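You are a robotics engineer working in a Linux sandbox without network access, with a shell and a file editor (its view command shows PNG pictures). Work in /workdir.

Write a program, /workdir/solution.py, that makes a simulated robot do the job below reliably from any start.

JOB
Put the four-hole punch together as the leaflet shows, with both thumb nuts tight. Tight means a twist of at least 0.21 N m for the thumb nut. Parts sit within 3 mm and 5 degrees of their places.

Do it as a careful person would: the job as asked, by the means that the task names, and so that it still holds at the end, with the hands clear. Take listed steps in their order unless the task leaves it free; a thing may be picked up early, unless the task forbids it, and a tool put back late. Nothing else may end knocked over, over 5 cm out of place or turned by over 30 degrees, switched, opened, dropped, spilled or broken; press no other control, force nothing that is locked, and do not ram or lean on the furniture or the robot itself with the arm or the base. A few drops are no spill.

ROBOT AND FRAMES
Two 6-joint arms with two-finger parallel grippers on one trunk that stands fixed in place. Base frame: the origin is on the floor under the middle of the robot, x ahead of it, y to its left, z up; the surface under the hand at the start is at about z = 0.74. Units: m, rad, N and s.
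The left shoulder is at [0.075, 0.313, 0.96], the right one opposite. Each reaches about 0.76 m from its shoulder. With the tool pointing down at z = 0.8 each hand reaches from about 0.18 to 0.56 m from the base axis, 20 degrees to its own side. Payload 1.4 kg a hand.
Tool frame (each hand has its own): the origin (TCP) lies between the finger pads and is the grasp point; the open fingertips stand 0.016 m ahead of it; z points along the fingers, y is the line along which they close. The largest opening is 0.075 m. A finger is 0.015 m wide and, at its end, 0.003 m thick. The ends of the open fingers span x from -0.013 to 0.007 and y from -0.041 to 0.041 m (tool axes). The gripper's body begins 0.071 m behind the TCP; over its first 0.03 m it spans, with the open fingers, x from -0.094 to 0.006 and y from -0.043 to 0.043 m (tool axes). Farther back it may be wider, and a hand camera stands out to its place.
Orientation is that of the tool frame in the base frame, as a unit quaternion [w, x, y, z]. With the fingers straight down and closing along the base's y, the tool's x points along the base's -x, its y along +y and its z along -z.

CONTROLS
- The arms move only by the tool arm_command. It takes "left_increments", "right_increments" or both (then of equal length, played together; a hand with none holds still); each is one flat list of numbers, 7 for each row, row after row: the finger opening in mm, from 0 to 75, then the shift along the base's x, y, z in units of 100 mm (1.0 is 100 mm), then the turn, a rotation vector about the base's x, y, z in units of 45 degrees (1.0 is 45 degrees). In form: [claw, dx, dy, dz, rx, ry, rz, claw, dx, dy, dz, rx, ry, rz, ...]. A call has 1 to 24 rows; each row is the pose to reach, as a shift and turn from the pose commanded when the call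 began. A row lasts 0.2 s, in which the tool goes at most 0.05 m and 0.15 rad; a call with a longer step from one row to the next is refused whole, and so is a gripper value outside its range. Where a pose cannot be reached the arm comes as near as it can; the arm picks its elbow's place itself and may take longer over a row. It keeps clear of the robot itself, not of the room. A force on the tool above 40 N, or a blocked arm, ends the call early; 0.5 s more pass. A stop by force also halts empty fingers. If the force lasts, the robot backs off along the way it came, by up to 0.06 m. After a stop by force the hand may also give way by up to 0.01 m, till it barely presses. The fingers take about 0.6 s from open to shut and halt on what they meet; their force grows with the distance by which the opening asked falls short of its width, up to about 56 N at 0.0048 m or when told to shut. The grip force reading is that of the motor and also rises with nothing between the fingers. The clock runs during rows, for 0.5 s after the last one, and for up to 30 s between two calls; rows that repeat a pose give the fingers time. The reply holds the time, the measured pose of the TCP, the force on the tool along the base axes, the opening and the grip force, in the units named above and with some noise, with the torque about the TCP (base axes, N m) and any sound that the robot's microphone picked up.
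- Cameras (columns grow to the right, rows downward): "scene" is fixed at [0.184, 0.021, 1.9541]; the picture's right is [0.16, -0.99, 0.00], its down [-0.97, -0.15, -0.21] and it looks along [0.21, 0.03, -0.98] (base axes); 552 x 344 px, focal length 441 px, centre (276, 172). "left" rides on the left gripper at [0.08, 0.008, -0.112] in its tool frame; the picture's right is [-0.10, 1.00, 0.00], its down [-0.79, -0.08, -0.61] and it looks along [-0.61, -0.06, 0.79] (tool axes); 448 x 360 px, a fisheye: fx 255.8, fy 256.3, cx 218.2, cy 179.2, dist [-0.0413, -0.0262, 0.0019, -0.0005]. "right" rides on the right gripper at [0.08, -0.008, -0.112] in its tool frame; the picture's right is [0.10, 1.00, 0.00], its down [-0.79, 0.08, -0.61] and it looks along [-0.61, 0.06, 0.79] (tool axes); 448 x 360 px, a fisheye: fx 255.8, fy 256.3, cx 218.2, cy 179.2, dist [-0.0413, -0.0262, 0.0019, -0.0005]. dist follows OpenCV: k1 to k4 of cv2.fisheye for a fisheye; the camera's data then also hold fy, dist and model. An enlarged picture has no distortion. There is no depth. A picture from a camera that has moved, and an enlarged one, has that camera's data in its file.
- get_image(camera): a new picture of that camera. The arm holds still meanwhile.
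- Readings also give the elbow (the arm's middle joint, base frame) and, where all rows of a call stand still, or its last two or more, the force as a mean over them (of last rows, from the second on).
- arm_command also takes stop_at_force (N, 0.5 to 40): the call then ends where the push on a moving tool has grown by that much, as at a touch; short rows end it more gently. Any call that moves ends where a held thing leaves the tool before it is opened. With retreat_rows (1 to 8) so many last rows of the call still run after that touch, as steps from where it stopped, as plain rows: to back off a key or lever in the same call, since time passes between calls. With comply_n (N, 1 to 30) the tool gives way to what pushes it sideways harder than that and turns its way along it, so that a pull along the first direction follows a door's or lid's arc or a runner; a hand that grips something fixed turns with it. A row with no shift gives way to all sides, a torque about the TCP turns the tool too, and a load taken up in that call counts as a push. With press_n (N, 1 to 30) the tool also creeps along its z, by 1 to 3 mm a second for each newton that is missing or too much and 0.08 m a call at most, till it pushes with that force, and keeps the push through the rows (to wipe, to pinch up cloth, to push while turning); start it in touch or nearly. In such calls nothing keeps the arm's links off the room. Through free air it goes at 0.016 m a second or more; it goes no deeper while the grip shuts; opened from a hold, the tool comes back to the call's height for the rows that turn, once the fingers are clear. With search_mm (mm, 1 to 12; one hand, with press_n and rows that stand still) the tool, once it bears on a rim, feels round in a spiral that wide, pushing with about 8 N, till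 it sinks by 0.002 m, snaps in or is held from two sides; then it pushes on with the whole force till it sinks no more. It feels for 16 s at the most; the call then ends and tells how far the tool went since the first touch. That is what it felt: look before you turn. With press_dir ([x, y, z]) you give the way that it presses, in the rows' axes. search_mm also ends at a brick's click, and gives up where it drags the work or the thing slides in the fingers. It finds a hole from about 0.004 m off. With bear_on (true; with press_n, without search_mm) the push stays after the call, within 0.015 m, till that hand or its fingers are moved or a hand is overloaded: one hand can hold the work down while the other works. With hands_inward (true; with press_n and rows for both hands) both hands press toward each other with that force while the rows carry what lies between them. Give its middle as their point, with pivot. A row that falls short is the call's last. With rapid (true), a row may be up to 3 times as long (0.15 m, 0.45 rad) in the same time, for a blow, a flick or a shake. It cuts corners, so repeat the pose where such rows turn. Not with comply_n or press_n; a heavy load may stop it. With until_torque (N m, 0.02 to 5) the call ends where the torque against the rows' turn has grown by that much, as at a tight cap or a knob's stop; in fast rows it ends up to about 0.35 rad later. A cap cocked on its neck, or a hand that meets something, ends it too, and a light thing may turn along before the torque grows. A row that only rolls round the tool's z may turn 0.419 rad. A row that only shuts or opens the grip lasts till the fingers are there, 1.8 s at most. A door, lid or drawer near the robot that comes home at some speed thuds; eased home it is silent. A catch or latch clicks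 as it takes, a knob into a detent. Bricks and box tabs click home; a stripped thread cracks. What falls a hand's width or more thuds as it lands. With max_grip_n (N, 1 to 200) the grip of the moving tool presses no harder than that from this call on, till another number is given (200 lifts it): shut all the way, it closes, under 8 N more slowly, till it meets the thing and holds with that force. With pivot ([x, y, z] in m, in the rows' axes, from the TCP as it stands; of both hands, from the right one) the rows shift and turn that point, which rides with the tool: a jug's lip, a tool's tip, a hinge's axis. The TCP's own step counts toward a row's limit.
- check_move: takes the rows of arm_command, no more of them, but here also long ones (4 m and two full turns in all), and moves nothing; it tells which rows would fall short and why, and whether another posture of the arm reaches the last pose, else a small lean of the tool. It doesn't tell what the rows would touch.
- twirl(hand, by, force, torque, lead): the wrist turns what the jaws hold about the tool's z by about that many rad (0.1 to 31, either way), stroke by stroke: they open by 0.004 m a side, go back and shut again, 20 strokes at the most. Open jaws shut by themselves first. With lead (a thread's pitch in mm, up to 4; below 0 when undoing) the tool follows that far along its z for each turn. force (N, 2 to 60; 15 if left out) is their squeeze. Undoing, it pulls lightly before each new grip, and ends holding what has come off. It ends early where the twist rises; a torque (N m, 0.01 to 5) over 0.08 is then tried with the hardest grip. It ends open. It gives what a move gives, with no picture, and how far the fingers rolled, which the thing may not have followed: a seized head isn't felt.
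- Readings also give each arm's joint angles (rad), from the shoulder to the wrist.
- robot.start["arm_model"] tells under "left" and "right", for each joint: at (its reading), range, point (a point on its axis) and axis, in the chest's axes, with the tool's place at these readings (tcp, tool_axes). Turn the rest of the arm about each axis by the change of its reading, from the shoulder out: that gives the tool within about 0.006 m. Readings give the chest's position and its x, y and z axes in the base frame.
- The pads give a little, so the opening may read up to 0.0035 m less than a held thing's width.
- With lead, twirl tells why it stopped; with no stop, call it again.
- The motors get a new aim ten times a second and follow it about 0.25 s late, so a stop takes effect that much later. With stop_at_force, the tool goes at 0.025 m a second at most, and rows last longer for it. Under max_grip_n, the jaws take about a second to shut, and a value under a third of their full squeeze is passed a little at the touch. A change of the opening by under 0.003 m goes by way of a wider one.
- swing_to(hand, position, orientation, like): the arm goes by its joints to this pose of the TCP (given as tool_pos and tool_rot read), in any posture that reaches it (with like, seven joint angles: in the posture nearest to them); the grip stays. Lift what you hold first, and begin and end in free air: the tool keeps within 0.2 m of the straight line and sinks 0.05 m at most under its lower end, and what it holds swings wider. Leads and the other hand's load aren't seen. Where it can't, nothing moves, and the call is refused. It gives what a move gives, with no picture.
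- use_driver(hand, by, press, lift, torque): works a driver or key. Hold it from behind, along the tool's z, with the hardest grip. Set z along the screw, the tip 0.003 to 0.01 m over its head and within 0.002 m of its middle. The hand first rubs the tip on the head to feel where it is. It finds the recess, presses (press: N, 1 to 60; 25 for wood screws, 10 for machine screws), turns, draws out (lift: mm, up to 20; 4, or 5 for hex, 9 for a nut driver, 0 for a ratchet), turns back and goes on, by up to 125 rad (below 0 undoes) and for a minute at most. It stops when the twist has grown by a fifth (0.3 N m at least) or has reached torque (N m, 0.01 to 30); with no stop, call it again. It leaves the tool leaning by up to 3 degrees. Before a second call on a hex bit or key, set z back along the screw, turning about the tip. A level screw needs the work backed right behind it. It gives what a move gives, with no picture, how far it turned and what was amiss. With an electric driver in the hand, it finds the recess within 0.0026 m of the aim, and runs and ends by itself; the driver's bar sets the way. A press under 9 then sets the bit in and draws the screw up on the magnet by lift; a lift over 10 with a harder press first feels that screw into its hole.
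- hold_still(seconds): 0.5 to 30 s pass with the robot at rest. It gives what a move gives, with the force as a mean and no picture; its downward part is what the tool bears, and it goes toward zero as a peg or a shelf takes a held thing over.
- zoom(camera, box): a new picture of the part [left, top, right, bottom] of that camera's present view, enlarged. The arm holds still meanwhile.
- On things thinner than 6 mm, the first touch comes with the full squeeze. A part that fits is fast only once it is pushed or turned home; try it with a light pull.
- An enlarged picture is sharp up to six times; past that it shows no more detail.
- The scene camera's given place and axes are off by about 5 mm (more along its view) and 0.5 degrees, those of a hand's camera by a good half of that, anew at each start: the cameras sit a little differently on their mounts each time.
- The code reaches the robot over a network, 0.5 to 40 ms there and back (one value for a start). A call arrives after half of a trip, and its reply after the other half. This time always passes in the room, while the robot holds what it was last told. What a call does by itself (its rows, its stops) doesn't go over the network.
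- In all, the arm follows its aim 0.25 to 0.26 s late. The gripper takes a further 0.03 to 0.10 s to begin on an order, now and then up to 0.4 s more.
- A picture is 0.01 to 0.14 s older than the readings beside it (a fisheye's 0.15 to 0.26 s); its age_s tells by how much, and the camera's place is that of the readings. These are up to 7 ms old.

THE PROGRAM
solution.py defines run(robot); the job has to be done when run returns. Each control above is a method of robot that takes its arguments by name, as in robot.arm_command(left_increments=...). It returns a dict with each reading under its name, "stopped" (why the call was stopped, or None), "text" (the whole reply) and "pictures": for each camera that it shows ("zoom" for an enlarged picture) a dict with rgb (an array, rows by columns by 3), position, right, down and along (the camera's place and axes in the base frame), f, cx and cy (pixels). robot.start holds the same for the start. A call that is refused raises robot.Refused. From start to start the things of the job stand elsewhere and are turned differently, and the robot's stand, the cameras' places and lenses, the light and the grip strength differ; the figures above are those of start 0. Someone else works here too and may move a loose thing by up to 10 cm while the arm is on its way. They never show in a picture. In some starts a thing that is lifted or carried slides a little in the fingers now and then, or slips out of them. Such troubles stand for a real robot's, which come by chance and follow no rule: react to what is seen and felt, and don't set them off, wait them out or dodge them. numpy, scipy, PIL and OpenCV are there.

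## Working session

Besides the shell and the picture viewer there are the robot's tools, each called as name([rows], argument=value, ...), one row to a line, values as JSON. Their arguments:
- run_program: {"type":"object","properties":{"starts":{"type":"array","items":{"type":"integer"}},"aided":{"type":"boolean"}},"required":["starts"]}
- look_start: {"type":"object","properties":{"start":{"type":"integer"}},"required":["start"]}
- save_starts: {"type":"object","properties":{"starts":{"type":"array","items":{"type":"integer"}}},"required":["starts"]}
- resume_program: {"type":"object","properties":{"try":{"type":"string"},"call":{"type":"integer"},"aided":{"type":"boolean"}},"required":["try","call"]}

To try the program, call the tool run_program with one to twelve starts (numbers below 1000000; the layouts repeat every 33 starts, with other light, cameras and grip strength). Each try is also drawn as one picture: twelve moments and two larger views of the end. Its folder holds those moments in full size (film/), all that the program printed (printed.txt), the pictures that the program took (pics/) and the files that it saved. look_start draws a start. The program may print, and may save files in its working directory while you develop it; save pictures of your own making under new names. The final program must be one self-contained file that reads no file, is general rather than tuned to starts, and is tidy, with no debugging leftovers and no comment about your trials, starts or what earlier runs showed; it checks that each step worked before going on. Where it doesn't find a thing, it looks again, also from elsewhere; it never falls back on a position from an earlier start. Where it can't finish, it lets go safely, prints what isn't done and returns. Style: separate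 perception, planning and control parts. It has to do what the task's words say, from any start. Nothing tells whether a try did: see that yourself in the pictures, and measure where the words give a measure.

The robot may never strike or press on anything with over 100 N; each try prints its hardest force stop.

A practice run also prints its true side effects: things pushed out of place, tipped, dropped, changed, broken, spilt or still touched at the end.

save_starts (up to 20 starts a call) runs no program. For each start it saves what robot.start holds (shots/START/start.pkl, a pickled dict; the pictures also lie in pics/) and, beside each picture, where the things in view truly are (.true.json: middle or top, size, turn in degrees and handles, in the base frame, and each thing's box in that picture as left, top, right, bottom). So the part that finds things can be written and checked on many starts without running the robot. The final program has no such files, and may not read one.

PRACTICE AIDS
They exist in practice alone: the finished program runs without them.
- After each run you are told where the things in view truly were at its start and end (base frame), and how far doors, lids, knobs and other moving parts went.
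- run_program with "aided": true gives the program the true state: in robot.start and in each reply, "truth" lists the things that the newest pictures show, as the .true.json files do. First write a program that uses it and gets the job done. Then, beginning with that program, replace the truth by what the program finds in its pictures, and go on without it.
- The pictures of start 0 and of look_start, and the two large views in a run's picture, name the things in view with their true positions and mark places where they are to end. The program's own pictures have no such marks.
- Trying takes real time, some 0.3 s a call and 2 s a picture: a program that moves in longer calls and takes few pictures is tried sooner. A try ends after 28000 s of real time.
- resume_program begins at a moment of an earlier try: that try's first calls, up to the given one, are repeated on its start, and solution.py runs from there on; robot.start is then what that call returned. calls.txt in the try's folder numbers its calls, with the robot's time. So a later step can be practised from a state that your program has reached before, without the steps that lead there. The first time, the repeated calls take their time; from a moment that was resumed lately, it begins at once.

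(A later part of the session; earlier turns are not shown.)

```bash
cd /workdir; cat src/c_vision.py src/d_calib.py
```

```text
from b_shapes import *  #DBG


# =============================================================================
# Perception: pictures, colours and edges
# =============================================================================

def paint_hull(image, pixels, value):
    cv2.fillConvexPoly(image, cv2.convexHull(np.round(pixels * 8).astype(np.int32)), value, shift=3)


class View:
    """An enlarged picture with its camera's pose, the table's colour in it and a mask of the hand."""

    DIRECTIONS = 8

    def __init__(self, picture, camera, table=None, hand=()):
        self.rgb = np.asarray(picture["rgb"])
        self.focal = float(picture["f"])
        self.centre = np.array([picture["cx"], picture["cy"]]) - 0.5
        self.camera = camera
        self.table = table
        self.masked = self.silhouette(hand, 2 + 0.006 * self.focal)
        self._edge_maps = {}

    def crop(self, points, margin):
        """The part of the view within a margin, in metres, around some points."""
        pixels, size = self.project(points), np.array(self.rgb.shape[1::-1])
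        spare = margin / self.pixel_size(np.mean(points, 0)) + 8
        low = np.clip(pixels.min(0) - spare, 0, size - 32).astype(int)
        high = np.clip(pixels.max(0) + spare, low + 32, size).astype(int)
        window = np.s_[low[1]:high[1], low[0]:high[0]]
        cx, cy = self.centre - low + 0.5
        part = View(dict(rgb=self.rgb[window], f=self.focal, cx=cx, cy=cy), self.camera, self.table)
        part.masked = self.masked[window]
        if self.table is not None:
            part.materials = self.materials[window]
        return part

    def nudged(self, pixels):
        """The view with all that it projects moved by so many pixels."""
        view = copy.copy(self)
        view.centre = self.centre + pixels
        return view

    @property
    def eye(self):
        return self.camera[:3, 3]

    def local(self, points):
        return (np.asarray(points) - self.eye) @ self.camera[:3, :3]

    def project(self, points):
        local = self.local(points)
        return self.centre + self.focal * local[..., :2] / np.maximum(local[..., 2:], 5 * MM)

    def rays(self, pixels):
        slopes = (np.asarray(pixels, float) - self.centre) / self.focal
        return unit(np.concatenate([slopes, np.ones_like(slopes[..., :1])], -1) @ self.camera[:3, :3].T)

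    def ground(self, pixels, height):
        """Where the pixels' rays meet the level plane at that height."""
        rays = self.rays(pixels)
        return self.eye + rays * ((height - self.eye[2]) / np.minimum(rays[..., 2:], -1e-3))

    def pixel_size(self, point):
        return max(self.local(point)[2], 0.02) / self.focal

    def takes_in(self, thing):
        """Whether some of a thing may lie in the picture."""
        pixels = self.project(thing.bounds)
        return (pixels.min(0) < self.rgb.shape[1::-1]).all() and (pixels.max(0) > 0).all()

    def silhouette(self, pieces, margin=0):
        """A mask of convex pieces, grown by the margin in pixels."""
        mask = np.zeros(self.rgb.shape[:2], np.uint8)
        for corners in pieces:
            if self.local(corners)[:, 2].max() > 5 * MM:
                paint_hull(mask, self.project(corners), 1)
        size = 2 * int(round(margin)) + 1
        return cv2.dilate(mask, np.ones((size, size), np.uint8)) > 0

    def shows(self, pixels):
        """Which pixels lie inside the picture and not on the hand."""
        height, width = self.rgb.shape[:2]
        inside = (pixels > 2).all(-1) & (pixels < [width - 3, height - 3]).all(-1)
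        return inside & ~self.at(self.masked, pixels)

    def at(self, image, pixels):
        """The values of a picture-sized array at the nearest pixels."""
        columns = np.clip(pixels[..., 0] + 0.5, 0, image.shape[1] - 1).astype(int)
        rows = np.clip(pixels[..., 1] + 0.5, 0, image.shape[0] - 1).astype(int)
        return image[rows, columns]

    @cached_property
    def materials(self):
        """The material at each pixel, judged by its colour against the table's."""
        tone = np.log((cv2.GaussianBlur(self.rgb, (0, 0), 0.8).astype(np.float32) + 6) / np.float32(self.table + 6))
        tone = cv2.transform(tone, np.float32([[1, 0, -1], [1, -1, 0], [1 / 3, 1 / 3, 1 / 3]]))
        samples = tone[::6, ::6].reshape(-1, 3)
        bare = (np.abs(samples) < [0.15, 0.1, 0.6]).all(1)
        if bare.mean() > 0.2:
            tone -= np.median(samples[bare], 0)
        warm, red, light = cv2.split(tone)
        materials = np.full(warm.shape, BARE, np.uint8)
        materials[(warm < -0.1) | (light > 0.45)] = STEEL
        materials[(light < -0.8) & (warm < 0.12)] = BLACK
        materials[(warm < -0.38) & (red < -0.15) & (light < -0.25)] = BLUE
        materials[(warm > 0.25) & (red > 0.11)] = WOOD
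        materials[(warm > 0.22) & (red < 0.33 * warm)] = YELLOW
        materials[(red > 0.45) & (red > 0.7 * warm)] = RED
        materials[self.masked] = HIDDEN
        return materials

    def unexplained(self, things):
        """The materials, with those that known things account for hidden."""
        materials = self.materials.copy()
        for thing in things:
            if thing.kind.materials == (WOOD,) or not self.takes_in(thing):
                continue
            margin = min(2.5 * MM / self.pixel_size(thing.middle), 10) + 1
            covered = self.silhouette(thing.pieces, margin)
            own = np.isin(np.arange(8), thing.kind.materials + (BARE,))
            materials[covered] = np.where(own, HIDDEN, np.arange(8))[materials[covered]]
        return materials

    @cached_property
    def smooth(self):
        return cv2.GaussianBlur(np.sqrt(self.rgb.astype(np.float32) / 255), (0, 0), 0.8)

    @cached_property
    def _gradient(self):
        """The strength of the edge at each pixel, and twice its direction as a unit vector."""
        gx = cv2.Sobel(self.smooth, cv2.CV_32F, 1, 0, scale=1 / 8)
        gy = cv2.Sobel(self.smooth, cv2.CV_32F, 0, 1, scale=1 / 8)
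        add = np.ones((1, 3), np.float32)
        cosine, sine = cv2.transform(gx * gx - gy * gy, add), cv2.transform(2 * gx * gy, add)
        square = cv2.magnitude(cosine, sine) + 1e-12
        return np.sqrt(square), cosine / square, sine / square

    @cached_property
    def faint(self):
        """The strength of an edge that just stands out from the grain."""
        return max(0.008, 2.5 * float(np.median(self._gradient[0][::4, ::4])))

    def edge_maps(self, scale):
        """For each direction, a map (shrunk by the scale) of how near such an edge lies."""
        if scale not in self._edge_maps:
            strength, cosine, sine = self._gradient
            clear = strength ** 2 / (strength ** 2 + (2 * self.faint) ** 2)
            maps = []
            for angle in np.arange(self.DIRECTIONS) * 2 * np.pi / self.DIRECTIONS:
                agree = np.maximum(cosine * float(np.cos(angle)) + sine * float(np.sin(angle)), 0)
                pooled = cv2.dilate(clear * agree ** 3, np.ones((scale, scale), np.uint8),
                                    anchor=(0, 0))[::scale, ::scale]
                maps.append(cv2.GaussianBlur(pooled, (3, 3), 0.7))
            self._edge_maps[scale] = np.array(maps)
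        return self._edge_maps[scale]

    def nearest_edges(self, pixels, normals, reach):
        """The offset along each normal to the most likely edge, and that edge's strength."""
        steps = np.arange(-np.ceil(reach) - 2, np.ceil(reach) + 3)
        lines = (pixels[:, None] + normals[:, None] * steps[:, None]).astype(np.float32)
        profile = cv2.remap(self.smooth, lines[..., 0], lines[..., 1], cv2.INTER_LINEAR,
                            borderMode=cv2.BORDER_REPLICATE)
        slope = np.sqrt(np.square(profile[:, 2:] - profile[:, :-2]).sum(2)) / 2
        before, here, after = slope[:, :-2], slope[:, 1:-1], slope[:, 2:]
        merit = np.sqrt(here) * np.exp(-0.5 * (steps[2:-2] / reach) ** 2) * (here >= before) * (here >= after)
        index = np.arange(len(pixels)), merit.argmax(1)
        before, here, after = before[index], here[index], after[index]
        offsets = steps[2:-2][index[1]] + 0.5 * (before - after) / np.minimum(before - 2 * here + after, -1e-9)
        _, cosine, sine = self._gradient
        found = pixels + normals * offsets[:, None]
        agree = (self.at(cosine, found) * (normals[:, 0] ** 2 - normals[:, 1] ** 2)
                 + self.at(sine, found) * 2 * normals[:, 0] * normals[:, 1])
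        return offsets, here * (merit[index] > 0) * (agree > 0.5)


@dataclass
class Trace:
    """The points of a shape's edges that one view can show."""

    view: View
    points: np.ndarray
    pixels: np.ndarray
    normals: np.ndarray
    lengths: np.ndarray

    @classmethod
    def of(cls, view, shape, place, others=()):
        points, steps = shape.edges(carry(inverse(place), view.eye))
        points, steps = carry(place, points), steps @ place[:3, :3].T
        keep = view.shows(view.project(points)) & (view.local(points)[:, 2] > 0.02)
        points, steps = points[keep], steps[keep]
        for other in others:
            if len(points) and view.takes_in(other):
                keep = ~other.hides(points, view.eye)
                points, steps = points[keep], steps[keep]
        along = view.project(points + steps / 2) - view.project(points - steps / 2)
        return cls(view, points, view.project(points), unit(along)[:, ::-1] * [-1, 1],
                   np.linalg.norm(along, axis=1))

    def thinned(self, most):
        step = 1 + len(self.points) // most
        return Trace(self.view, self.points[::step], self.pixels[::step], self.normals[::step],
                     self.lengths[::step] * step)

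    def support(self, pixels, tolerance):
        """The length of edge that the picture bears out, for each of many places of the points."""
        scale = int(np.clip(np.ceil(tolerance / self.view.pixel_size(self.points.mean(0))), 2, 12))
        maps = self.view.edge_maps(scale)
        angles = np.arctan2(self.normals[:, 1], self.normals[:, 0])
        bins = np.round(angles / np.pi * len(maps)).astype(int) % len(maps)
        cells = np.clip((pixels + 0.5) / scale, 0, np.array(maps.shape[:0:-1]) - 1).astype(int)
        return maps[bins, cells[..., 1], cells[..., 0]] @ self.lengths

    def gradient(self):
        """How far each point moves along its normal, in pixels, for a shift in space."""
        local = self.view.local(self.points)
        slope = (self.normals * local[:, :2]).sum(1) / local[:, 2]
        return (np.c_[self.normals, -slope] * self.view.focal / local[:, 2:]) @ self.view.camera[:3, :3].T


@dataclass
class Fit:
    """A pose found from edges, how well they fix it, and the share of them that was there."""

    place: np.ndarray
    information: np.ndarray
    share: float
    length: float


def edge_scores(views, shape, place, twists, step, others=()):
    """How well the pictures' edges agree with the shape at each of many nearby poses."""
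    total, weight = np.zeros(len(twists)), 1e-9
    moves = twisted(place, twists) @ inverse(place)
    for view in views:
        trace = Trace.of(view, shape, place, others).thinned(250)
        if len(trace.points):
            points = trace.points @ moves[:, :3, :3].transpose(0, 2, 1) + moves[:, None, :3, 3]
            total += trace.support(view.project(points), step)
            weight += trace.lengths.sum()
    return total / weight


def refine(views, shape, place, spread, reach, others=(), expected=None):
    """Fit a shape's pose to the edges that lie within reach of it.

    The spread holds the standard deviations, in turn and shift, of the pose around the expected one.
    """
    expected = place if expected is None else expected
    prior = np.diag(1 / np.asarray(spread, float) ** 2)
    fit = Fit(place, np.zeros((6, 6)), 0.0, 0.0)
    for part in (1, 0.6, 0.35, 0.2, 0):
        rows = []
        for view in views:
            trace = Trace.of(view, shape, fit.place, others)
            if len(trace.points):
                size = view.pixel_size(trace.points.mean(0))
                span = max(2.0, 0.3 * MM / size, part * reach / size)
                offsets, strengths = view.nearest_edges(trace.pixels, trace.normals, span)
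                gradient = trace.gradient()
                trust = np.clip(strengths / view.faint - 0.7, 0, 2) / 2
                rows.append(np.c_[np.cross(trace.points - fit.place[:3, 3], gradient), gradient, offsets,
                                  trust, trace.lengths, np.full(len(trust), span), np.full(len(trust), size)])
        if not rows:
            break
        rows = np.vstack(rows)
        jacobian, (offsets, trust, lengths, spans, sizes) = rows[:, :6], rows[:, 6:].T
        worth = trust * lengths / np.maximum(8, 3 * MM / sizes) / np.maximum(1, 0.15 * MM / sizes) ** 2
        pull = prior @ twist_between(fit.place, expected)
        twist = np.zeros(6)
        for softness in (1.0, 0.5, 0.3, 0.25, 0.25):
            errors = offsets - jacobian @ twist
            weights = worth / (1 + (errors / np.maximum(0.7, softness * spans)) ** 2)
            information = jacobian.T @ (jacobian * weights[:, None])
            twist = np.linalg.solve(information + prior, jacobian.T @ (weights * offsets) + pull)
        found = (trust > 0.15) & (np.abs(errors) < np.maximum(1.2, 0.35 * MM / sizes))
        fit = Fit(twisted(fit.place, twist), information, lengths @ found / lengths.sum(), lengths @ sizes)
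    return fit


def locate(views, shape, place, spread, reach, others=(), swing=0.0, level=True):
    """Find a shape that lies within reach of a pose, turned about z by no more than the swing."""
    while reach > 2.5 * MM:
        step = reach / 5
        shifts = np.arange(-5, 6) * step
        count = int(np.ceil(swing * 0.12 / step))
        twists = grid([0], [0], np.linspace(-swing, swing, 2 * count + 1), shifts, shifts, [0] if level else shifts)
        scores = edge_scores(views, shape, place, twists, step, others)
        scores *= 1 - 0.03 * np.sum(twists[:, 3:] ** 2, 1) / reach ** 2
        place = twisted(place, twists[scores.argmax()])
        reach, swing = 1.1 * step, swing / max(count, 1)
    return refine(views, shape, place, spread, max(reach, 2 * MM), others)


def table_colour(views):
    """The colour of the table: the commonest light one over its middle."""
    spots = grid(np.linspace(0.28, 0.66, 40), np.linspace(-0.55, 0.55, 100), [TABLE])
    colours = []
    for view in views:
        pixels = view.project(spots)
        colours.append(view.at(view.rgb, pixels[view.shows(pixels)]).astype(float))
    colours = np.vstack(colours)
    brightness = colours.sum(1)
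    return np.median(colours[brightness >= np.percentile(brightness, 50)], 0)
from c_vision import *  #DBG


# =============================================================================
# Perception: where the hands truly are
# =============================================================================

class ArmModel:
    """Maps the tool pose that an arm reads to the true one, and back.

    The errors are six joint offsets, the sag of the three pitch joints with reach,
    a shift of the whole arm, and a small twist of the tool.  The mount is the pose
    of the hand's camera in the tool frame, and table the table's colour in its pictures.
    """

    USUAL = np.r_[[0] * 6, 0.024, 0.012, 0.012, [0] * 9]
    SPREAD = np.r_[0.008, 0.012, 0.012, 0.07, 0.035, 0.045, [0.012] * 3, [0.03] * 3, [0.006] * 3, [0.0015] * 3]

    def __init__(self, kinematics, mount):
        self.kinematics = kinematics
        self.mount = mount
        self.errors = self.USUAL.copy()
        self.table = None

    def miss_in_middle(self, errors):
        """How far off the position reads in the middle of the arm's range, where it is nearly true."""
        middle = pose(FINGERS_DOWN, [0.42, 0.6 * self.kinematics.shoulder[1], 0.85])
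        return self.from_posture(self.kinematics.backward(middle), errors)[..., :3, 3] - middle[:3, 3]

    def _offsets(self, posture, errors):
        pitch = posture[..., 1:4].sum(-1) + self.kinematics.bend
        wrist = 0.15 * np.sin(pitch)
        elbow = wrist + self.kinematics.fore * np.sin(posture[..., 1] + posture[..., 2])
        shoulder = elbow + self.kinematics.upper * np.sin(posture[..., 1])
        levers = np.stack([0 * wrist, shoulder - 0.45, elbow - 0.3, wrist - 0.04, 0 * wrist, 0 * wrist], -1)
        return errors[..., :6] + levers * errors[..., 5:11]

    @staticmethod
    def _tool_twist(errors):
        return pose(turn(errors[..., 12:15]), errors[..., 15:18])

    def from_posture(self, posture, errors=None):
        errors = self.errors if errors is None else errors
        tool = self.kinematics.forward(posture + self._offsets(posture, errors))
        return shift(errors[..., 9:12]) @ tool @ self._tool_twist(errors)

    def true(self, read):
        return self.from_posture(self.kinematics.backward(read))

    def posture(self, true):
        """The posture to command for a true tool pose."""
        bent = self.kinematics.backward(shift(-self.errors[9:12]) @ true @ inverse(self._tool_twist(self.errors)))
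        return bent - self._offsets(bent - self.errors[:6], self.errors)


@dataclass
class Shot:
    """Enlarged pictures taken by a hand's camera in one posture."""

    model: ArmModel
    posture: np.ndarray
    opening: float
    pictures: list

    @property
    def tool(self):
        return self.model.from_posture(self.posture)

    @cached_property
    def _views(self):
        hand = Gripper.finger_pieces(self.opening) + Gripper.BODY.pieces[:1]
        return [View(picture, self.model.mount, hand=hand) for picture in self.pictures]

    def views(self):
        """The pictures, placed by the arm's model as it now stands."""
        for view in self._views:
            view.camera, view.table = self.tool @ self.model.mount, self.model.table
        return self._views


def views_of(shots):
    return [view for shot in shots for view in shot.views()]


def fit_mount(shot):
    """Correct the camera's mount by where it sees the fingers; False if they were not seen."""
    views = [View(picture, shot.model.mount) for picture in shot.pictures]
    fit = locate(views, Gripper.finger_outline(shot.opening), pose(), [0.004] * 6, 11 * MM, level=False)
    log('mount', twist_between(pose(), fit.place) * 1e3, '%.2f' % fit.share)  #DBG
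    if fit.share > 0.6:
        shot.model.mount = inverse(fit.place) @ shot.model.mount
    return fit.share > 0.6


@dataclass
class Sighting:
    """The pose of a bar in a hand's camera, with the weights of its six errors."""

    model: ArmModel
    posture: np.ndarray
    thing: Thing
    seen: np.ndarray
    weights: np.ndarray

    @classmethod
    def of(cls, model, posture, thing, camera, fit):
        lever = np.cross(np.eye(3), fit.place[:3, 3] - camera[:3, 3])
        spread = np.block([[np.eye(3), np.zeros((3, 3))], [lever.T, np.eye(3)]]) * np.repeat([0.003, 0.0008], 3)
        information = np.linalg.solve(np.eye(6) + fit.information @ spread @ spread.T, fit.information)
        values, vectors = np.linalg.eigh((information + information.T) / 2)
        weights = (vectors * np.sqrt(np.maximum(values, 0))).T @ np.kron(np.eye(2), camera[:3, :3])
        return cls(model, posture, thing, inverse(camera) @ fit.place, weights)


def calibrate(models, sightings):
    """Adjust the arms' errors and the bars' places until they agree with all sightings.

    Returns how far off each sighting remains, in standard deviations.
    """
    things = list({id(s.thing): s.thing for s in sightings}.values())
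    size = len(ArmModel.SPREAD)
    scale = np.r_[np.tile(ArmModel.SPREAD, len(models)), np.tile([0.2, 0.2, 1.0], len(things))]
    values = np.r_[np.concatenate([model.errors for model in models]),
                   np.concatenate([[*thing.place[:2, 3], yaw_of(thing.place)] for thing in things])]
    centre = np.r_[np.tile(ArmModel.USUAL, len(models)), values[size * len(models):]]
    which = np.array([[thing is s.thing for thing in things].index(True) for s in sightings])
    postures, seen, weights = (np.array([getattr(s, key) for s in sightings])
                               for key in ("posture", "seen", "weights"))

    def misfits(batch):
        cameras = np.zeros((len(batch), len(sightings), 4, 4))
        priors = [(batch - centre) / scale]
        for index, model in enumerate(models):
            errors = batch[:, index * size:(index + 1) * size]
            own = np.array([s.model is model for s in sightings])
            if own.any():
                cameras[:, own] = model.from_posture(postures[own], errors[:, None]) @ model.mount
            priors.append(model.miss_in_middle(errors) / (7 * MM))
        places = batch[:, size * len(models):].reshape(len(batch), -1, 3)[:, which]
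        twists = twist_between(seen, inverse(cameras) @ on_table(*np.moveaxis(places, -1, 0)))
        return (weights @ twists[..., None])[..., 0], np.hstack(priors)

    nudges = 1e-5 * np.vstack([np.zeros(len(scale)), np.diag(scale)])
    for tolerance in (100, 10, 4, 3):
        errors, priors = misfits(values + nudges)
        off = np.linalg.norm(errors[0], axis=1)
        rows = np.hstack([(errors / np.hypot(1, off / tolerance)[:, None]).reshape(len(nudges), -1), priors])
        jacobian = (rows[1:] - rows[0]).T / 1e-5
        values = values - scale * np.linalg.solve(jacobian.T @ jacobian, jacobian.T @ rows[0])
    for index, model in enumerate(models):
        model.errors = values[index * size:(index + 1) * size]
    for thing, place in zip(things, values[size * len(models):].reshape(-1, 3)):
        thing.place = on_table(*place)
    return off
```

```bash
cd /workdir; cat src/e_scene.py
```

```text
from d_calib import *  #DBG


# =============================================================================
# Perception: finding the things on the table
# =============================================================================

# The spread of a pose that is known to lie flat at its height.
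LEVEL = np.array([1e-4, 1e-4, 0.05, 0.01, 0.01, 1e-5])


class Chart:
    """A grid over the table, seen from above: rows run along x, columns along y."""

    CORNER, SIZE = np.array([0.10, -0.80]), np.array([0.76, 1.60])

    def __init__(self, cell):
        self.cell = cell
        self.shape = tuple(np.round(self.SIZE / cell).astype(int))

    def point(self, index):
        """The x and y of a cell given by its flat index."""
        return self.CORNER + np.stack(np.unravel_index(index, self.shape), -1) * self.cell

    def pixels(self, points):
        return ((np.asarray(points)[..., :2] - self.CORNER) / self.cell)[..., ::-1]

    def disc(self, radius):
        steps = np.arange(-int(radius / self.cell), int(radius / self.cell) + 1) * self.cell
        return (np.hypot(*np.meshgrid(steps, steps)) <= radius).astype(np.uint8)

    def votes(self, sheets, height):
        """How many pictures show each material in each cell of the level plane at that height."""
        plane = np.array([[0, self.cell, self.CORNER[0]], [self.cell, 0, self.CORNER[1]],
                          [0, 0, TABLE + height], [0, 0, 1]])
        one_vote = np.eye(8, dtype=np.uint8).view(np.uint64)[:, 0]
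        total = np.zeros(self.shape, np.uint64)
        for sheet in sheets:
            warp = sheet.lens @ inverse(sheet.shot.tool @ sheet.shot.model.mount)[:3] @ plane
            total += one_vote[cv2.warpPerspective(sheet.materials, warp, self.shape[::-1],
                                                  flags=cv2.WARP_INVERSE_MAP | cv2.INTER_NEAREST)]
        return total.view(np.uint8).reshape(self.shape + (8,)).astype(np.float32)

    def shares(self, sheets, height, doubt=0.01):
        """The share of the pictures that show each material, less where there are few."""
        votes = self.votes(sheets, height)
        return votes / (votes[..., BARE:].sum(2, keepdims=True) + doubt)

    def match(self, share, box, yaws):
        """The level pose at which a rectangle is best filled by a share, and best stands out."""
        steps = np.arange(-0.21, 0.2101, self.cell)
        best = (-np.inf, None)
        near_robot = int((0.2 - self.CORNER[0]) / self.cell)
        for yaw in yaws:
            local = grid(steps, steps) @ about(2, yaw)[:2, :2]
            outside = (np.abs(local - box[:2].mean(1)) - np.diff(box[:2])[:, 0] / 2).max(1)
            inner, rim = outside < 0, (outside >= 0) & (outside < 14 * MM)
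            kernel = np.float32(inner / inner.sum() - 0.7 * rim / rim.sum()).reshape(len(steps), -1)
            response = cv2.filter2D(share, -1, kernel, borderType=cv2.BORDER_REPLICATE)
            response[:near_robot] = 0
            if response.max() > best[0]:
                best = (response.max(), on_table(*self.point(response.argmax()), yaw))
        return best


class Relief:
    """The height of all things over the table, widened by each of a few clearances."""

    CLEARANCES = np.array([0, 2, 4, 6, 10, 14, 20]) * MM

    def __init__(self, things):
        self.chart = Chart(2 * MM)
        heights = np.full(self.chart.shape, TABLE, np.float32)
        pieces = [(piece[:, 2].max() + (3 * MM if thing.kind.small and not thing.seated else 0), piece)
                  for thing in things for piece in thing.pieces]
        for top, piece in sorted(pieces, key=lambda pair: pair[0]):
            paint_hull(heights, self.chart.pixels(piece), float(top))
        self.layers = np.array([cv2.dilate(heights, self.chart.disc(c + 1e-6)).ravel() for c in self.CLEARANCES])

    def depths(self, poses, points):
        """For each layer and pose, how far the deepest of the points lies under the relief."""
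        x, y, z = np.moveaxis(np.float32(poses[:, :3, :3]) @ np.float32(points.T) + np.float32(poses[:, :3, 3:]), 1, 0)
        rows, columns = (np.clip((values - low) / self.chart.cell + 0.5, 0, size - 1).astype(np.int32)
                         for values, low, size in zip((x, y), self.chart.CORNER, self.chart.shape))
        cells = rows * self.chart.shape[1] + columns
        return np.array([(layer[cells] - z).max(1) for layer in self.layers])

    def room(self, model, tools, opening):
        """The clearance around the hand at each tool pose; below zero where it would touch."""
        fingers = self.depths(tools, Gripper.finger_skin(opening)) < -1.2 * MM
        body = self.depths(tools, Gripper.body_skin(model.mount)) < -4 * MM
        return np.r_[-MM, self.CLEARANCES][(fingers[:-2] & body[2:]).sum(0)]

    def blocks_view(self, model, tools, height):
        """Whether something hides the grasp point of each tool pose from the camera, raised by a height."""
        eyes = raised(tools @ model.mount, height)[:, :3, 3]
        parts = np.linspace(0.15, 1, 12)[:, None, None]
        points = (parts * eyes + (1 - parts) * tools[:, :3, 3]).reshape(-1, 3)
        return (self.depths(shift(points), np.zeros((1, 3)))[2] > 0).reshape(len(parts), -1).any(0)


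@dataclass
class Sheet:
    """The materials in one picture, less those that known things account for."""

    shot: Shot
    lens: np.ndarray
    materials: np.ndarray


def sheets_of(shots, known=()):
    return [Sheet(shot, np.array([[view.focal, 0, view.centre[0]], [0, view.focal, view.centre[1]], [0, 0, 1]]),
                  view.unexplained(known)) for shot in shots for view in shot.views()]


def align_wrist(model, shots):
    """Find the wrist's offsets roughly: those at which the pictures agree best on the coloured things."""
    chart, sheets = Chart(7 * MM), sheets_of(shots)

    def agreement(offsets):
        model.errors = model.USUAL.copy()
        model.errors[3:6] = offsets
        model.errors[9:12] -= model.miss_in_middle(model.errors)
        votes = chart.votes(sheets, 12 * MM)
        coloured = votes[..., BLUE:STEEL]
        return (coloured * (coloured - 1)).sum() / (1 + ((votes[..., BARE:].sum(2) - 1) * coloured.sum(2)).sum())

    best = np.zeros(3)
    for joint, step, count in ((0, 0.03, 7), (1, 0.02, 5), (2, 0.02, 5), (0, 0.012, 3), (1, 0.01, 2), (2, 0.01, 2)):
        best = max(best + np.outer(np.arange(-count, count + 1) * step, np.eye(3)[joint]), key=agreement)
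    agreement(best)


def spot_large(shots, kind, known, materials=(), heights=(0,), within=None):
    """A rough place for a bar or a rack by its colour; None if there is no such patch.

    It may show other materials too, lie at one of several heights, and have to lie within a mask.
    """
    chart, box, sheets = Chart(6 * MM), kind.shape.boxes[0], sheets_of(shots, known)
    matches = []
    for height in heights:
        share = chart.shares(sheets, height + 0.7 * box[2, 1], 0.3)[..., [kind.materials[0], *materials]].sum(2)
        if within is not None:
            share *= cv2.resize(np.uint8(within), chart.shape[::-1])
        for thing in known:
            if thing.kind.materials[0] == kind.materials[0]:
                paint_hull(share, chart.pixels(thing.pieces[0]), 0)
        matches.append(chart.match(share, box, np.radians(np.arange(-90, 90, 3))))
    score, place = max(matches, key=lambda match: match[0])
    log('spot', kind.name, '%.2f' % score, place[:2, 3] * 1e3, '%.0f' % np.degrees(yaw_of(place)))  #DBG
    return Thing(kind, place) if score > 0.3 else None


def end_for_end(thing):
    """The pose of a bar turned round within its own outline."""
    middle = shift(thing.shape.middle)
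    return thing.place @ middle @ pose(about(2, np.pi)) @ inverse(middle)


def sight(shots, things, reach, swing=0.0):
    """Find bars and racks by their edges in each shot that shows enough of them."""
    sightings = []
    for shot in shots:
        for thing in things:
            views = [view.crop(thing.bounds, reach + 0.2 * swing) for view in shot.views() if view.takes_in(thing)]
            others = [other for other in things if other is not thing]
            if sum(Trace.of(view, thing.shape, thing.place, others).lengths.sum() for view in views) > 350:
                fit = locate(views, thing.shape, thing.place, [0.02] * 3 + [reach] * 3, reach, others, swing)
                if fit.share > 0.45:
                    sightings.append(Sighting.of(shot.model, shot.posture, thing, views[0].camera, fit))
    return sightings


def best_reading(shots, choices, others=()):
    """Of several things that fill one outline, the one whose holes the pictures show."""
    scores = np.zeros(len(choices))
    nudges = grid([0], [0], [0], *[[-1.5 * MM, 0, 1.5 * MM]] * 2, [0])
    for view in views_of(shots):
        view = view.crop(choices[0].bounds, 5 * MM)
        for index, thing in enumerate(choices):
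            holes = Shape(rims=thing.shape.rims / MM)
            length = Trace.of(view, holes, thing.place, others).lengths.sum()
            if length > 20:
                scores[index] += length * (edge_scores([view], holes, thing.place, nudges, MM, others).max() - 0.3)
    log('reading', [t.kind.name for t in choices], scores)  #DBG
    return choices[scores.argmax()]


def right_way_round(shots, thing, kinds, others):
    ways = [Thing(kind, place) for kind in kinds for place in (thing.place, end_for_end(thing))]
    return best_reading(shots, ways, others)


def find_bars(models, shots, known):
    """Find the four bars, and calibrate the arms by them."""
    bars = []
    for kind in (BASE, BED, HANDLE, GUIDE):
        bars += filter(None, [spot_large(shots, kind, known + bars)])
    calibrate(models, sight(shots, bars, 18 * MM, 0.04))
    for bar in bars:
        if not bar.kind.reversible:
            bar.place = right_way_round(shots, bar, [bar.kind], [other for other in bars if other is not bar]).place
    calibrate(models, sight(shots, bars, 5 * MM))
    return bars


def resting(thing, others):
    """The pose in which a thing, let fall straight down, lies lowest on the table and the others."""
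    middle = thing.middle
    level = shift(middle) @ pose(rotation_onto(thing.place[:3, 2], UP)) @ shift(-middle) @ thing.place
    leans = np.zeros((1, 3)) if thing.kind.small else grid(np.arange(-3, 4) * 0.1, np.arange(-30, 31) * 0.01, [0])
    places = shift(middle) @ pose(turn(leans @ level[:3, :3].T)) @ shift(-middle) @ level
    depths = Relief(others).depths(places, thing.shape.skin)[1]
    best = (depths + 10 * MM * np.abs(leans[:, 0])).argmin()
    return raised(places[best], depths[best])


def find_bar(shots, kind, known, within):
    """Find one bar, which may lie on other things, with arms that are calibrated; None if it isn't seen."""
    bar = spot_large(shots, kind, known, heights=np.arange(4) * 20 * MM, within=within)
    if bar is None:
        return None
    views = best_views(shots, bar.middle, 0.22, 6)
    fits = [locate(views, bar.shape, bar.place, LEVEL, 12 * MM, known, 0.04)]
    for reach in (12 * MM, 5 * MM):
        fits.append(locate(views, bar.shape, resting(bar, known), [0.1, 0.05, 0.05, 0.01, 0.01, 0.005], reach, known,
                           3 * reach, level=reach > 5 * MM))
        bar.place = fits[-1].place
    fit = max(fits, key=lambda fit: fit.share + 0.05 * (fit is fits[0]))
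    log('bar fits', ['%.2f' % f.share for f in fits], fit.place[:3, 3] * 1e3); show('bar', views[:3], [Thing(kind, fit.place)])  #DBG
    if fit.share < 0.3:
        return None
    bar.place = fit.place
    return bar if kind.reversible else right_way_round(shots, bar, [kind], known)


def find_punch(shots, punch, others, within):
    """The motion that the base, first in the punch, has made with the parts on it; None if it isn't seen."""
    base = punch[0]
    seen = spot_large(shots, BASE, others, [part.kind.materials[0] for part in punch[1:] if not part.kind.small],
                      within=within)
    views, fits = best_views(shots, (seen or base).middle, 0.25, 6), []
    turned = [] if seen is None else sorted((seen.place, end_for_end(seen)),
                                            key=lambda place: -place[:3, 0] @ base.place[:3, 0])
    for place in [base.place] + turned[:1]:
        parts = [Thing(part.kind, place @ inverse(base.place) @ part.place) for part in punch[1:]]
        fits.append(locate(views, base.shape, place, LEVEL, 15 * MM, others + parts, 0.04))
    fit = max(fits, key=lambda fit: fit.share)
    log('punch fits', ['%.2f' % f.share for f in fits], twist_between(base.place, fit.place) * 1e3)  #DBG
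    return fit.place @ inverse(base.place) if fit.share > 0.3 else None


def find_racks(shots, known):
    racks = []
    while len(racks) < 2 and (rack := spot_large(shots, DIE_RACK, known + racks)):
        views = best_views(shots, rack.middle, 0.15, 6)
        rack.place = refine(views, Shape([PLATE]), rack.place, LEVEL, 6 * MM, known).place
        racks.append(right_way_round(shots, rack, (DIE_RACK, PIN_RACK), known))
    return racks


def find_leaflet(shots, known):
    """Find the leaflet by the red bars in its lowest row of pictures, then by its lines."""
    chart = Chart(6 * MM)
    share = np.ascontiguousarray(chart.shares(sheets_of(shots, known), 47 * MM, 0.5)[..., RED])
    score, place = chart.match(share, np.array([[16, 38], [-177, 85]]) * MM, np.radians(np.arange(-30, 31, 3)))
    views = best_views(shots, carry(place, [0.04, 0, 0.07]), 0.35, 5, known)
    fit = locate(views, LEAFLET.shape, place @ LEAFLET_LEAN, LEVEL, 70 * MM, known, 0.15)
    log('leaflet %.2f %.2f' % (score, fit.share), place[:2, 3] * 1e3, fit.place[:2, 3] * 1e3, '%.0f' % np.degrees(yaw_of(fit.place)))  #DBG
    return Thing(LEAFLET, fit.place) if fit.share > 0.35 else None


def bare_table(shots):
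    """A mask, on the finest chart, of where the table top is."""
    chart = Chart(8 * MM)
    bare = np.uint8(chart.shares(sheets_of(shots), 0, 0.5)[..., BARE] > 0.6)
    _, labels, sizes, _ = cv2.connectedComponentsWithStats(cv2.morphologyEx(bare, cv2.MORPH_OPEN, chart.disc(16 * MM)))
    top = np.zeros(Chart(2 * MM).shape, np.uint8)
    paint_hull(top, 4 * np.argwhere(labels == 1 + sizes[1:, cv2.CC_STAT_AREA].argmax())[:, ::-1], 1)
    return top > 0


def best_views(shots, point, radius, count, others=()):
    """The views that show a point in the most detail, cropped to a radius around it."""
    around = point + grid(*[[-8 * MM, 8 * MM]] * 2, [0])
    ranked = []
    for view in views_of(shots):
        if view.local(point)[2] > 0.05 and view.shows(view.project(around)).all():
            hidden = np.zeros(len(around), bool)
            for other in others:
                if np.linalg.norm(other.middle - point) < 0.25:
                    hidden |= other.hides(around, view.eye)
            size = np.linalg.norm(point - view.eye) / view.focal
            ranked.append((size * (1 + 2 * hidden.mean()), len(ranked), view))
    return [view.crop([point], radius) for _, _, view in sorted(ranked)[:count]]


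# -- small parts ----------------------------------------------------------------

# How much each material at a pixel speaks for a piece of a small part; bright steel mirrors what is near.
LOOKS_MIRROR = np.array([0, 0, 0, -0.1, -0.1, -0.05, 0.6, 0])
LOOKS_STEEL = np.array([0, -0.1, 0, -0.5, -0.5, -0.3, 1, 0.1])
LOOKS_BLACK = np.array([0, -0.8, 0.4, -1, -1, -1, 0.4, 1])
LOOKS_BRASS = np.array([0, -1, -1, 1, -1, -0.3, -0.7, -0.3])
LOOKS_WIRE = np.array([0, -0.3, -0.5, 1, -0.5, 0, -0.3, 0])
LOOKS = {DIE: (LOOKS_MIRROR, LOOKS_STEEL), COLLAR: (LOOKS_BLACK,), NUT: (LOOKS_BRASS, LOOKS_BRASS),
         SPRING: (LOOKS_WIRE,), PIN: (LOOKS_MIRROR, LOOKS_BLACK)}
CLEAR_EVIDENCE = {DIE: 220, COLLAR: 450, NUT: 700, SPRING: 250, PIN: 200}


def tipped_axes(kind):
    """Directions in which the axis of a small part can point when it leans or lies."""
    tilts = {PIN: (30, 45, 58, 70, 82, 110), DIE: (22, 90, 110), NUT: (20, 125)}.get(kind, (22, 90))
    axes = []
    for tilt in np.radians(tilts):
        count = round((36 if kind is PIN else 14) * np.sin(tilt))
        axes += [about(2, yaw) @ about(1, tilt) @ UP for yaw in np.arange(count) * 2 * np.pi / count]
    return axes


@dataclass
class Guess:
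    """A small part that may rest on a floor, the evidence for it, and by how many pixels each view disagrees."""

    thing: Thing
    floor: float
    evidence: float
    colour: float
    edges: float
    nudges: list

    @property
    def plausible(self):
        return self.evidence > 85 and self.edges > (0.17 if self.thing.kind is SPRING else 0.3)

    @property
    def clear(self):
        return self.evidence > CLEAR_EVIDENCE[self.thing.kind] and self.edges > 0.5


class Inspection:
    """Weighs what a few views show at one spot against the known kinds of small part."""

    STEP = 1.2 * MM
    OFFSETS = grid(*[np.arange(-8, 9)] * 2)

    def __init__(self, views, others):
        self.views = views
        self.others = [other for other in others if any(view.takes_in(other) for view in views)]
        self.materials = [view.unexplained(self.others) for view in views]

    def maps(self, view, materials, thing):
        """For each offset across a view: the area of fitting colour and the length of fitting edge.

        Beside each stands the most that it could be; all are in millimetres.
        """
        size = view.pixel_size(thing.middle)
        step, pieces = self.STEP / size, thing.pieces
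        corner = view.project(thing.middle) - 32 * step
        canvas = np.zeros((65, 65), np.uint8)
        for index in np.argsort([-np.linalg.norm(piece.mean(0) - view.eye) for piece in pieces]):
            paint_hull(canvas, (view.project(pieces[index]) - corner) / step, int(index) + 1)
        rows, columns = np.nonzero(cv2.erode(canvas, np.ones((2, 2), np.uint8)))
        looks = np.array(LOOKS[thing.kind])[canvas[rows, columns] - 1] * (self.STEP / MM) ** 2
        moves = self.OFFSETS[:, None] * step
        pixels = np.float32(corner + (np.c_[columns, rows] - 0.5) * step) + np.float32(moves)
        seen = cv2.remap(materials, pixels, None, cv2.INTER_NEAREST, borderValue=HIDDEN)
        trace = Trace.of(view, thing.shape, thing.place, self.others).thinned(120)
        edges = trace.support(trace.pixels + moves, self.STEP) if len(trace.points) else 0 * moves[:, 0, 0]
        return np.stack(np.broadcast_arrays(looks[np.arange(len(rows)), seen].sum(1), looks.max(1).sum(),
                                            edges * size / MM, trace.lengths.sum() * size / MM), -1)

    def weigh(self, thing, floor, shifts):
        """The best of some shifts for a thing; each view may be off by a little."""
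        weight = 1.0 if thing.kind is SPRING else 4.0
        lowest = thing.corners[:, 2].min() + shifts[:, 2] - floor
        total = -1500 * np.maximum(lowest, 0) - 50000 * np.maximum(-lowest - 1.5 * MM, 0)
        choices = []
        for view, materials in zip(self.views, self.materials):
            maps = self.maps(view, materials, thing)
            step = self.STEP / view.pixel_size(thing.middle)
            moves = (view.project(thing.middle + shifts) - view.project(thing.middle)) / step
            nudges = self.OFFSETS - moves[:, None]
            scores = maps @ [1, 0, weight, -0.33 * weight] - 12 * np.square(nudges).sum(2)
            total += scores.max(1) / len(self.views)
            choices.append((maps[scores.argmax(1)], nudges[np.arange(len(shifts)), scores.argmax(1)] * step))
        best = total.argmax()
        colour, area, edges, length = sum(maps[best] for maps, _ in choices) + 1e-9
        return Guess(Thing(thing.kind, shift(shifts[best]) @ thing.place), floor, total[best], colour / area,
                     edges / length, [nudges[best] for _, nudges in choices])

    def polish(self, guess, tilt):
        """Fit a guess to the edges; the tilt is how freely its axis may turn."""
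        thing = guess.thing
        views = [view.nudged(nudge) for view, nudge in zip(self.views, guess.nudges)]
        fit = refine(views, thing.shape, thing.place, [tilt] * 3 + [0.002, 0.002, 0.001], 1.5 * MM, self.others)
        return self.weigh(Thing(thing.kind, fit.place), guess.floor, np.zeros((1, 3)))

    def with_axis(self, kind, axis, point):
        """The best guess for a part that rests with its bulk near a point; None if that is too high or low."""
        bottom, top = kind.shape.cylinders[-1, 2:4]
        place = pose(rotation_onto(UP, axis), point) @ shift([0, 0, -(bottom + top) / 2])
        tops = [top for other in self.others for top in other.tops_under(point) if top > TABLE + 8 * MM]
        steps, guesses = np.arange(-3, 4) * 2 * MM, []
        for floor in [TABLE] + tops:
            clear = carry(place, kind.shape.corners)[:, 2].min() - floor
            if (abs(axis[2]) > 0.99 and floor == TABLE) or -10 * MM < clear < 15 * MM:
                guesses.append(self.weigh(Thing(kind, raised(place, -clear)), floor,
                                          grid(steps, steps, np.arange(3) * 2.5 * MM)))
        return max(guesses, key=lambda guess: guess.evidence, default=None)

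    def propped(self, thing):
        """Whether a part that leans has something to lean on."""
        if abs(thing.place[2, 2]) < 0.35:
            return True
        return any(other.contains(thing.corners, 4 * MM).any() for other in self.others)

    def identify(self, point, kinds):
        """The most likely small part near a point; None if nothing fits."""
        standing = [self.with_axis(kind, axis, point) for kind in kinds
                    for axis in ([UP] if kind.reversible else [UP, -UP])]
        guesses = [self.polish(guess, 0.01) for guess in standing if guess]
        best = max(guesses, key=lambda guess: guess.evidence, default=None)
        if best and best.edges > 0.15 and best.evidence > -20 and not best.clear:
            tipped = [self.with_axis(kind, axis, point) for kind in kinds for axis in tipped_axes(kind)]
            for guess in sorted(filter(None, tipped), key=lambda guess: -guess.evidence)[:4]:
                guess = self.polish(self.polish(guess, 0.15), 0.15)
                guess.evidence -= 15 if self.propped(guess.thing) else 150
                guesses.append(guess)
        self.ranking = sorted(guesses, key=lambda guess: -guess.evidence)  #DBG
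        best = max(guesses, key=lambda guess: guess.evidence, default=None)
        return best if best and best.plausible else None


def blobs(shots, known):
    """Points where the pictures agree on a small patch that nothing known accounts for.

    Each comes with its clearness and the kinds of part that have its colour, the clearest first.
    """
    chart, sheets, found = Chart(3 * MM), sheets_of(shots, known), []
    heights = np.array([6, 12, 17, 23, 31, 43, 50, 61]) * MM
    palettes = ((STEEL, (DIE, COLLAR)), (BLACK, (COLLAR, PIN, DIE)), (YELLOW, (NUT, SPRING)))
    core, ring = chart.disc(6.5 * MM), chart.disc(27 * MM) - np.pad(chart.disc(18 * MM), 3)
    kernel = np.float32(np.pad(core, 7) / core.sum() - 1.6 * ring / ring.sum())
    layers = [chart.shares(sheets, height, 1.0) for height in heights]
    for material, kinds in palettes:
        stack = np.array([cv2.filter2D(layer[..., material], -1, kernel) for layer in layers])
        response = stack.max(0)
        for index in np.flatnonzero((response > 0.2) & (response == cv2.dilate(response, chart.disc(12 * MM)))):
            height = heights[stack.reshape(len(heights), -1)[:, index].argmax()]
            found.append((response.flat[index], np.r_[chart.point(index), TABLE + height], kinds))
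    return sorted(found, key=lambda blob: -blob[0])


def find_small_parts(shots, known, wanted, within):
    """The small parts that the shots show within a mask, besides the known things; wanted counts them by kind."""
    guesses, open_kinds, misses = [], dict(wanted), 0
    solid = [thing for thing in known if thing.kind not in (DIE_RACK, PIN_RACK)]
    for clearness, point, kinds in blobs(shots, known):
        kinds, parts = [kind for kind in kinds if open_kinds.get(kind)], [guess.thing for guess in guesses]
        column, row = Chart(2 * MM).pixels(point).astype(int)
        if not (kinds and within[row, column]) or any(part.contains(point[None], 5 * MM)[0] for part in parts) or any(
                thing.contains(point[None], 0)[0] for thing in solid):
            continue
        views = best_views(shots, point, 55 * MM, 4, known + parts)
        inspection = Inspection(views, known + parts)
        guess = inspection.identify(point, kinds) if len(views) > 1 else None
        if len(views) > 1: log('blob %.2f' % clearness, (point - TABLE * UP) * 1e3, len(views), 'OK' if guess else '--', ' | '.join('%s t%.0f %.0f c%.2f e%.2f' % (g.thing.kind.name, np.degrees(g.thing.tilt), g.evidence, g.colour, g.edges) for g in inspection.ranking[:3]))  #DBG
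        if guess:
            guesses.append(guess)
            open_kinds[guess.thing.kind] -= guess.evidence > 0.6 * CLEAR_EVIDENCE[guess.thing.kind]
        misses += guess is None
        if misses > 40:
            break
    guesses.sort(key=lambda guess: -guess.evidence)
    return [guess.thing for kind, count in wanted.items()
            for guess in [guess for guess in guesses if guess.thing.kind is kind][:count]]
```

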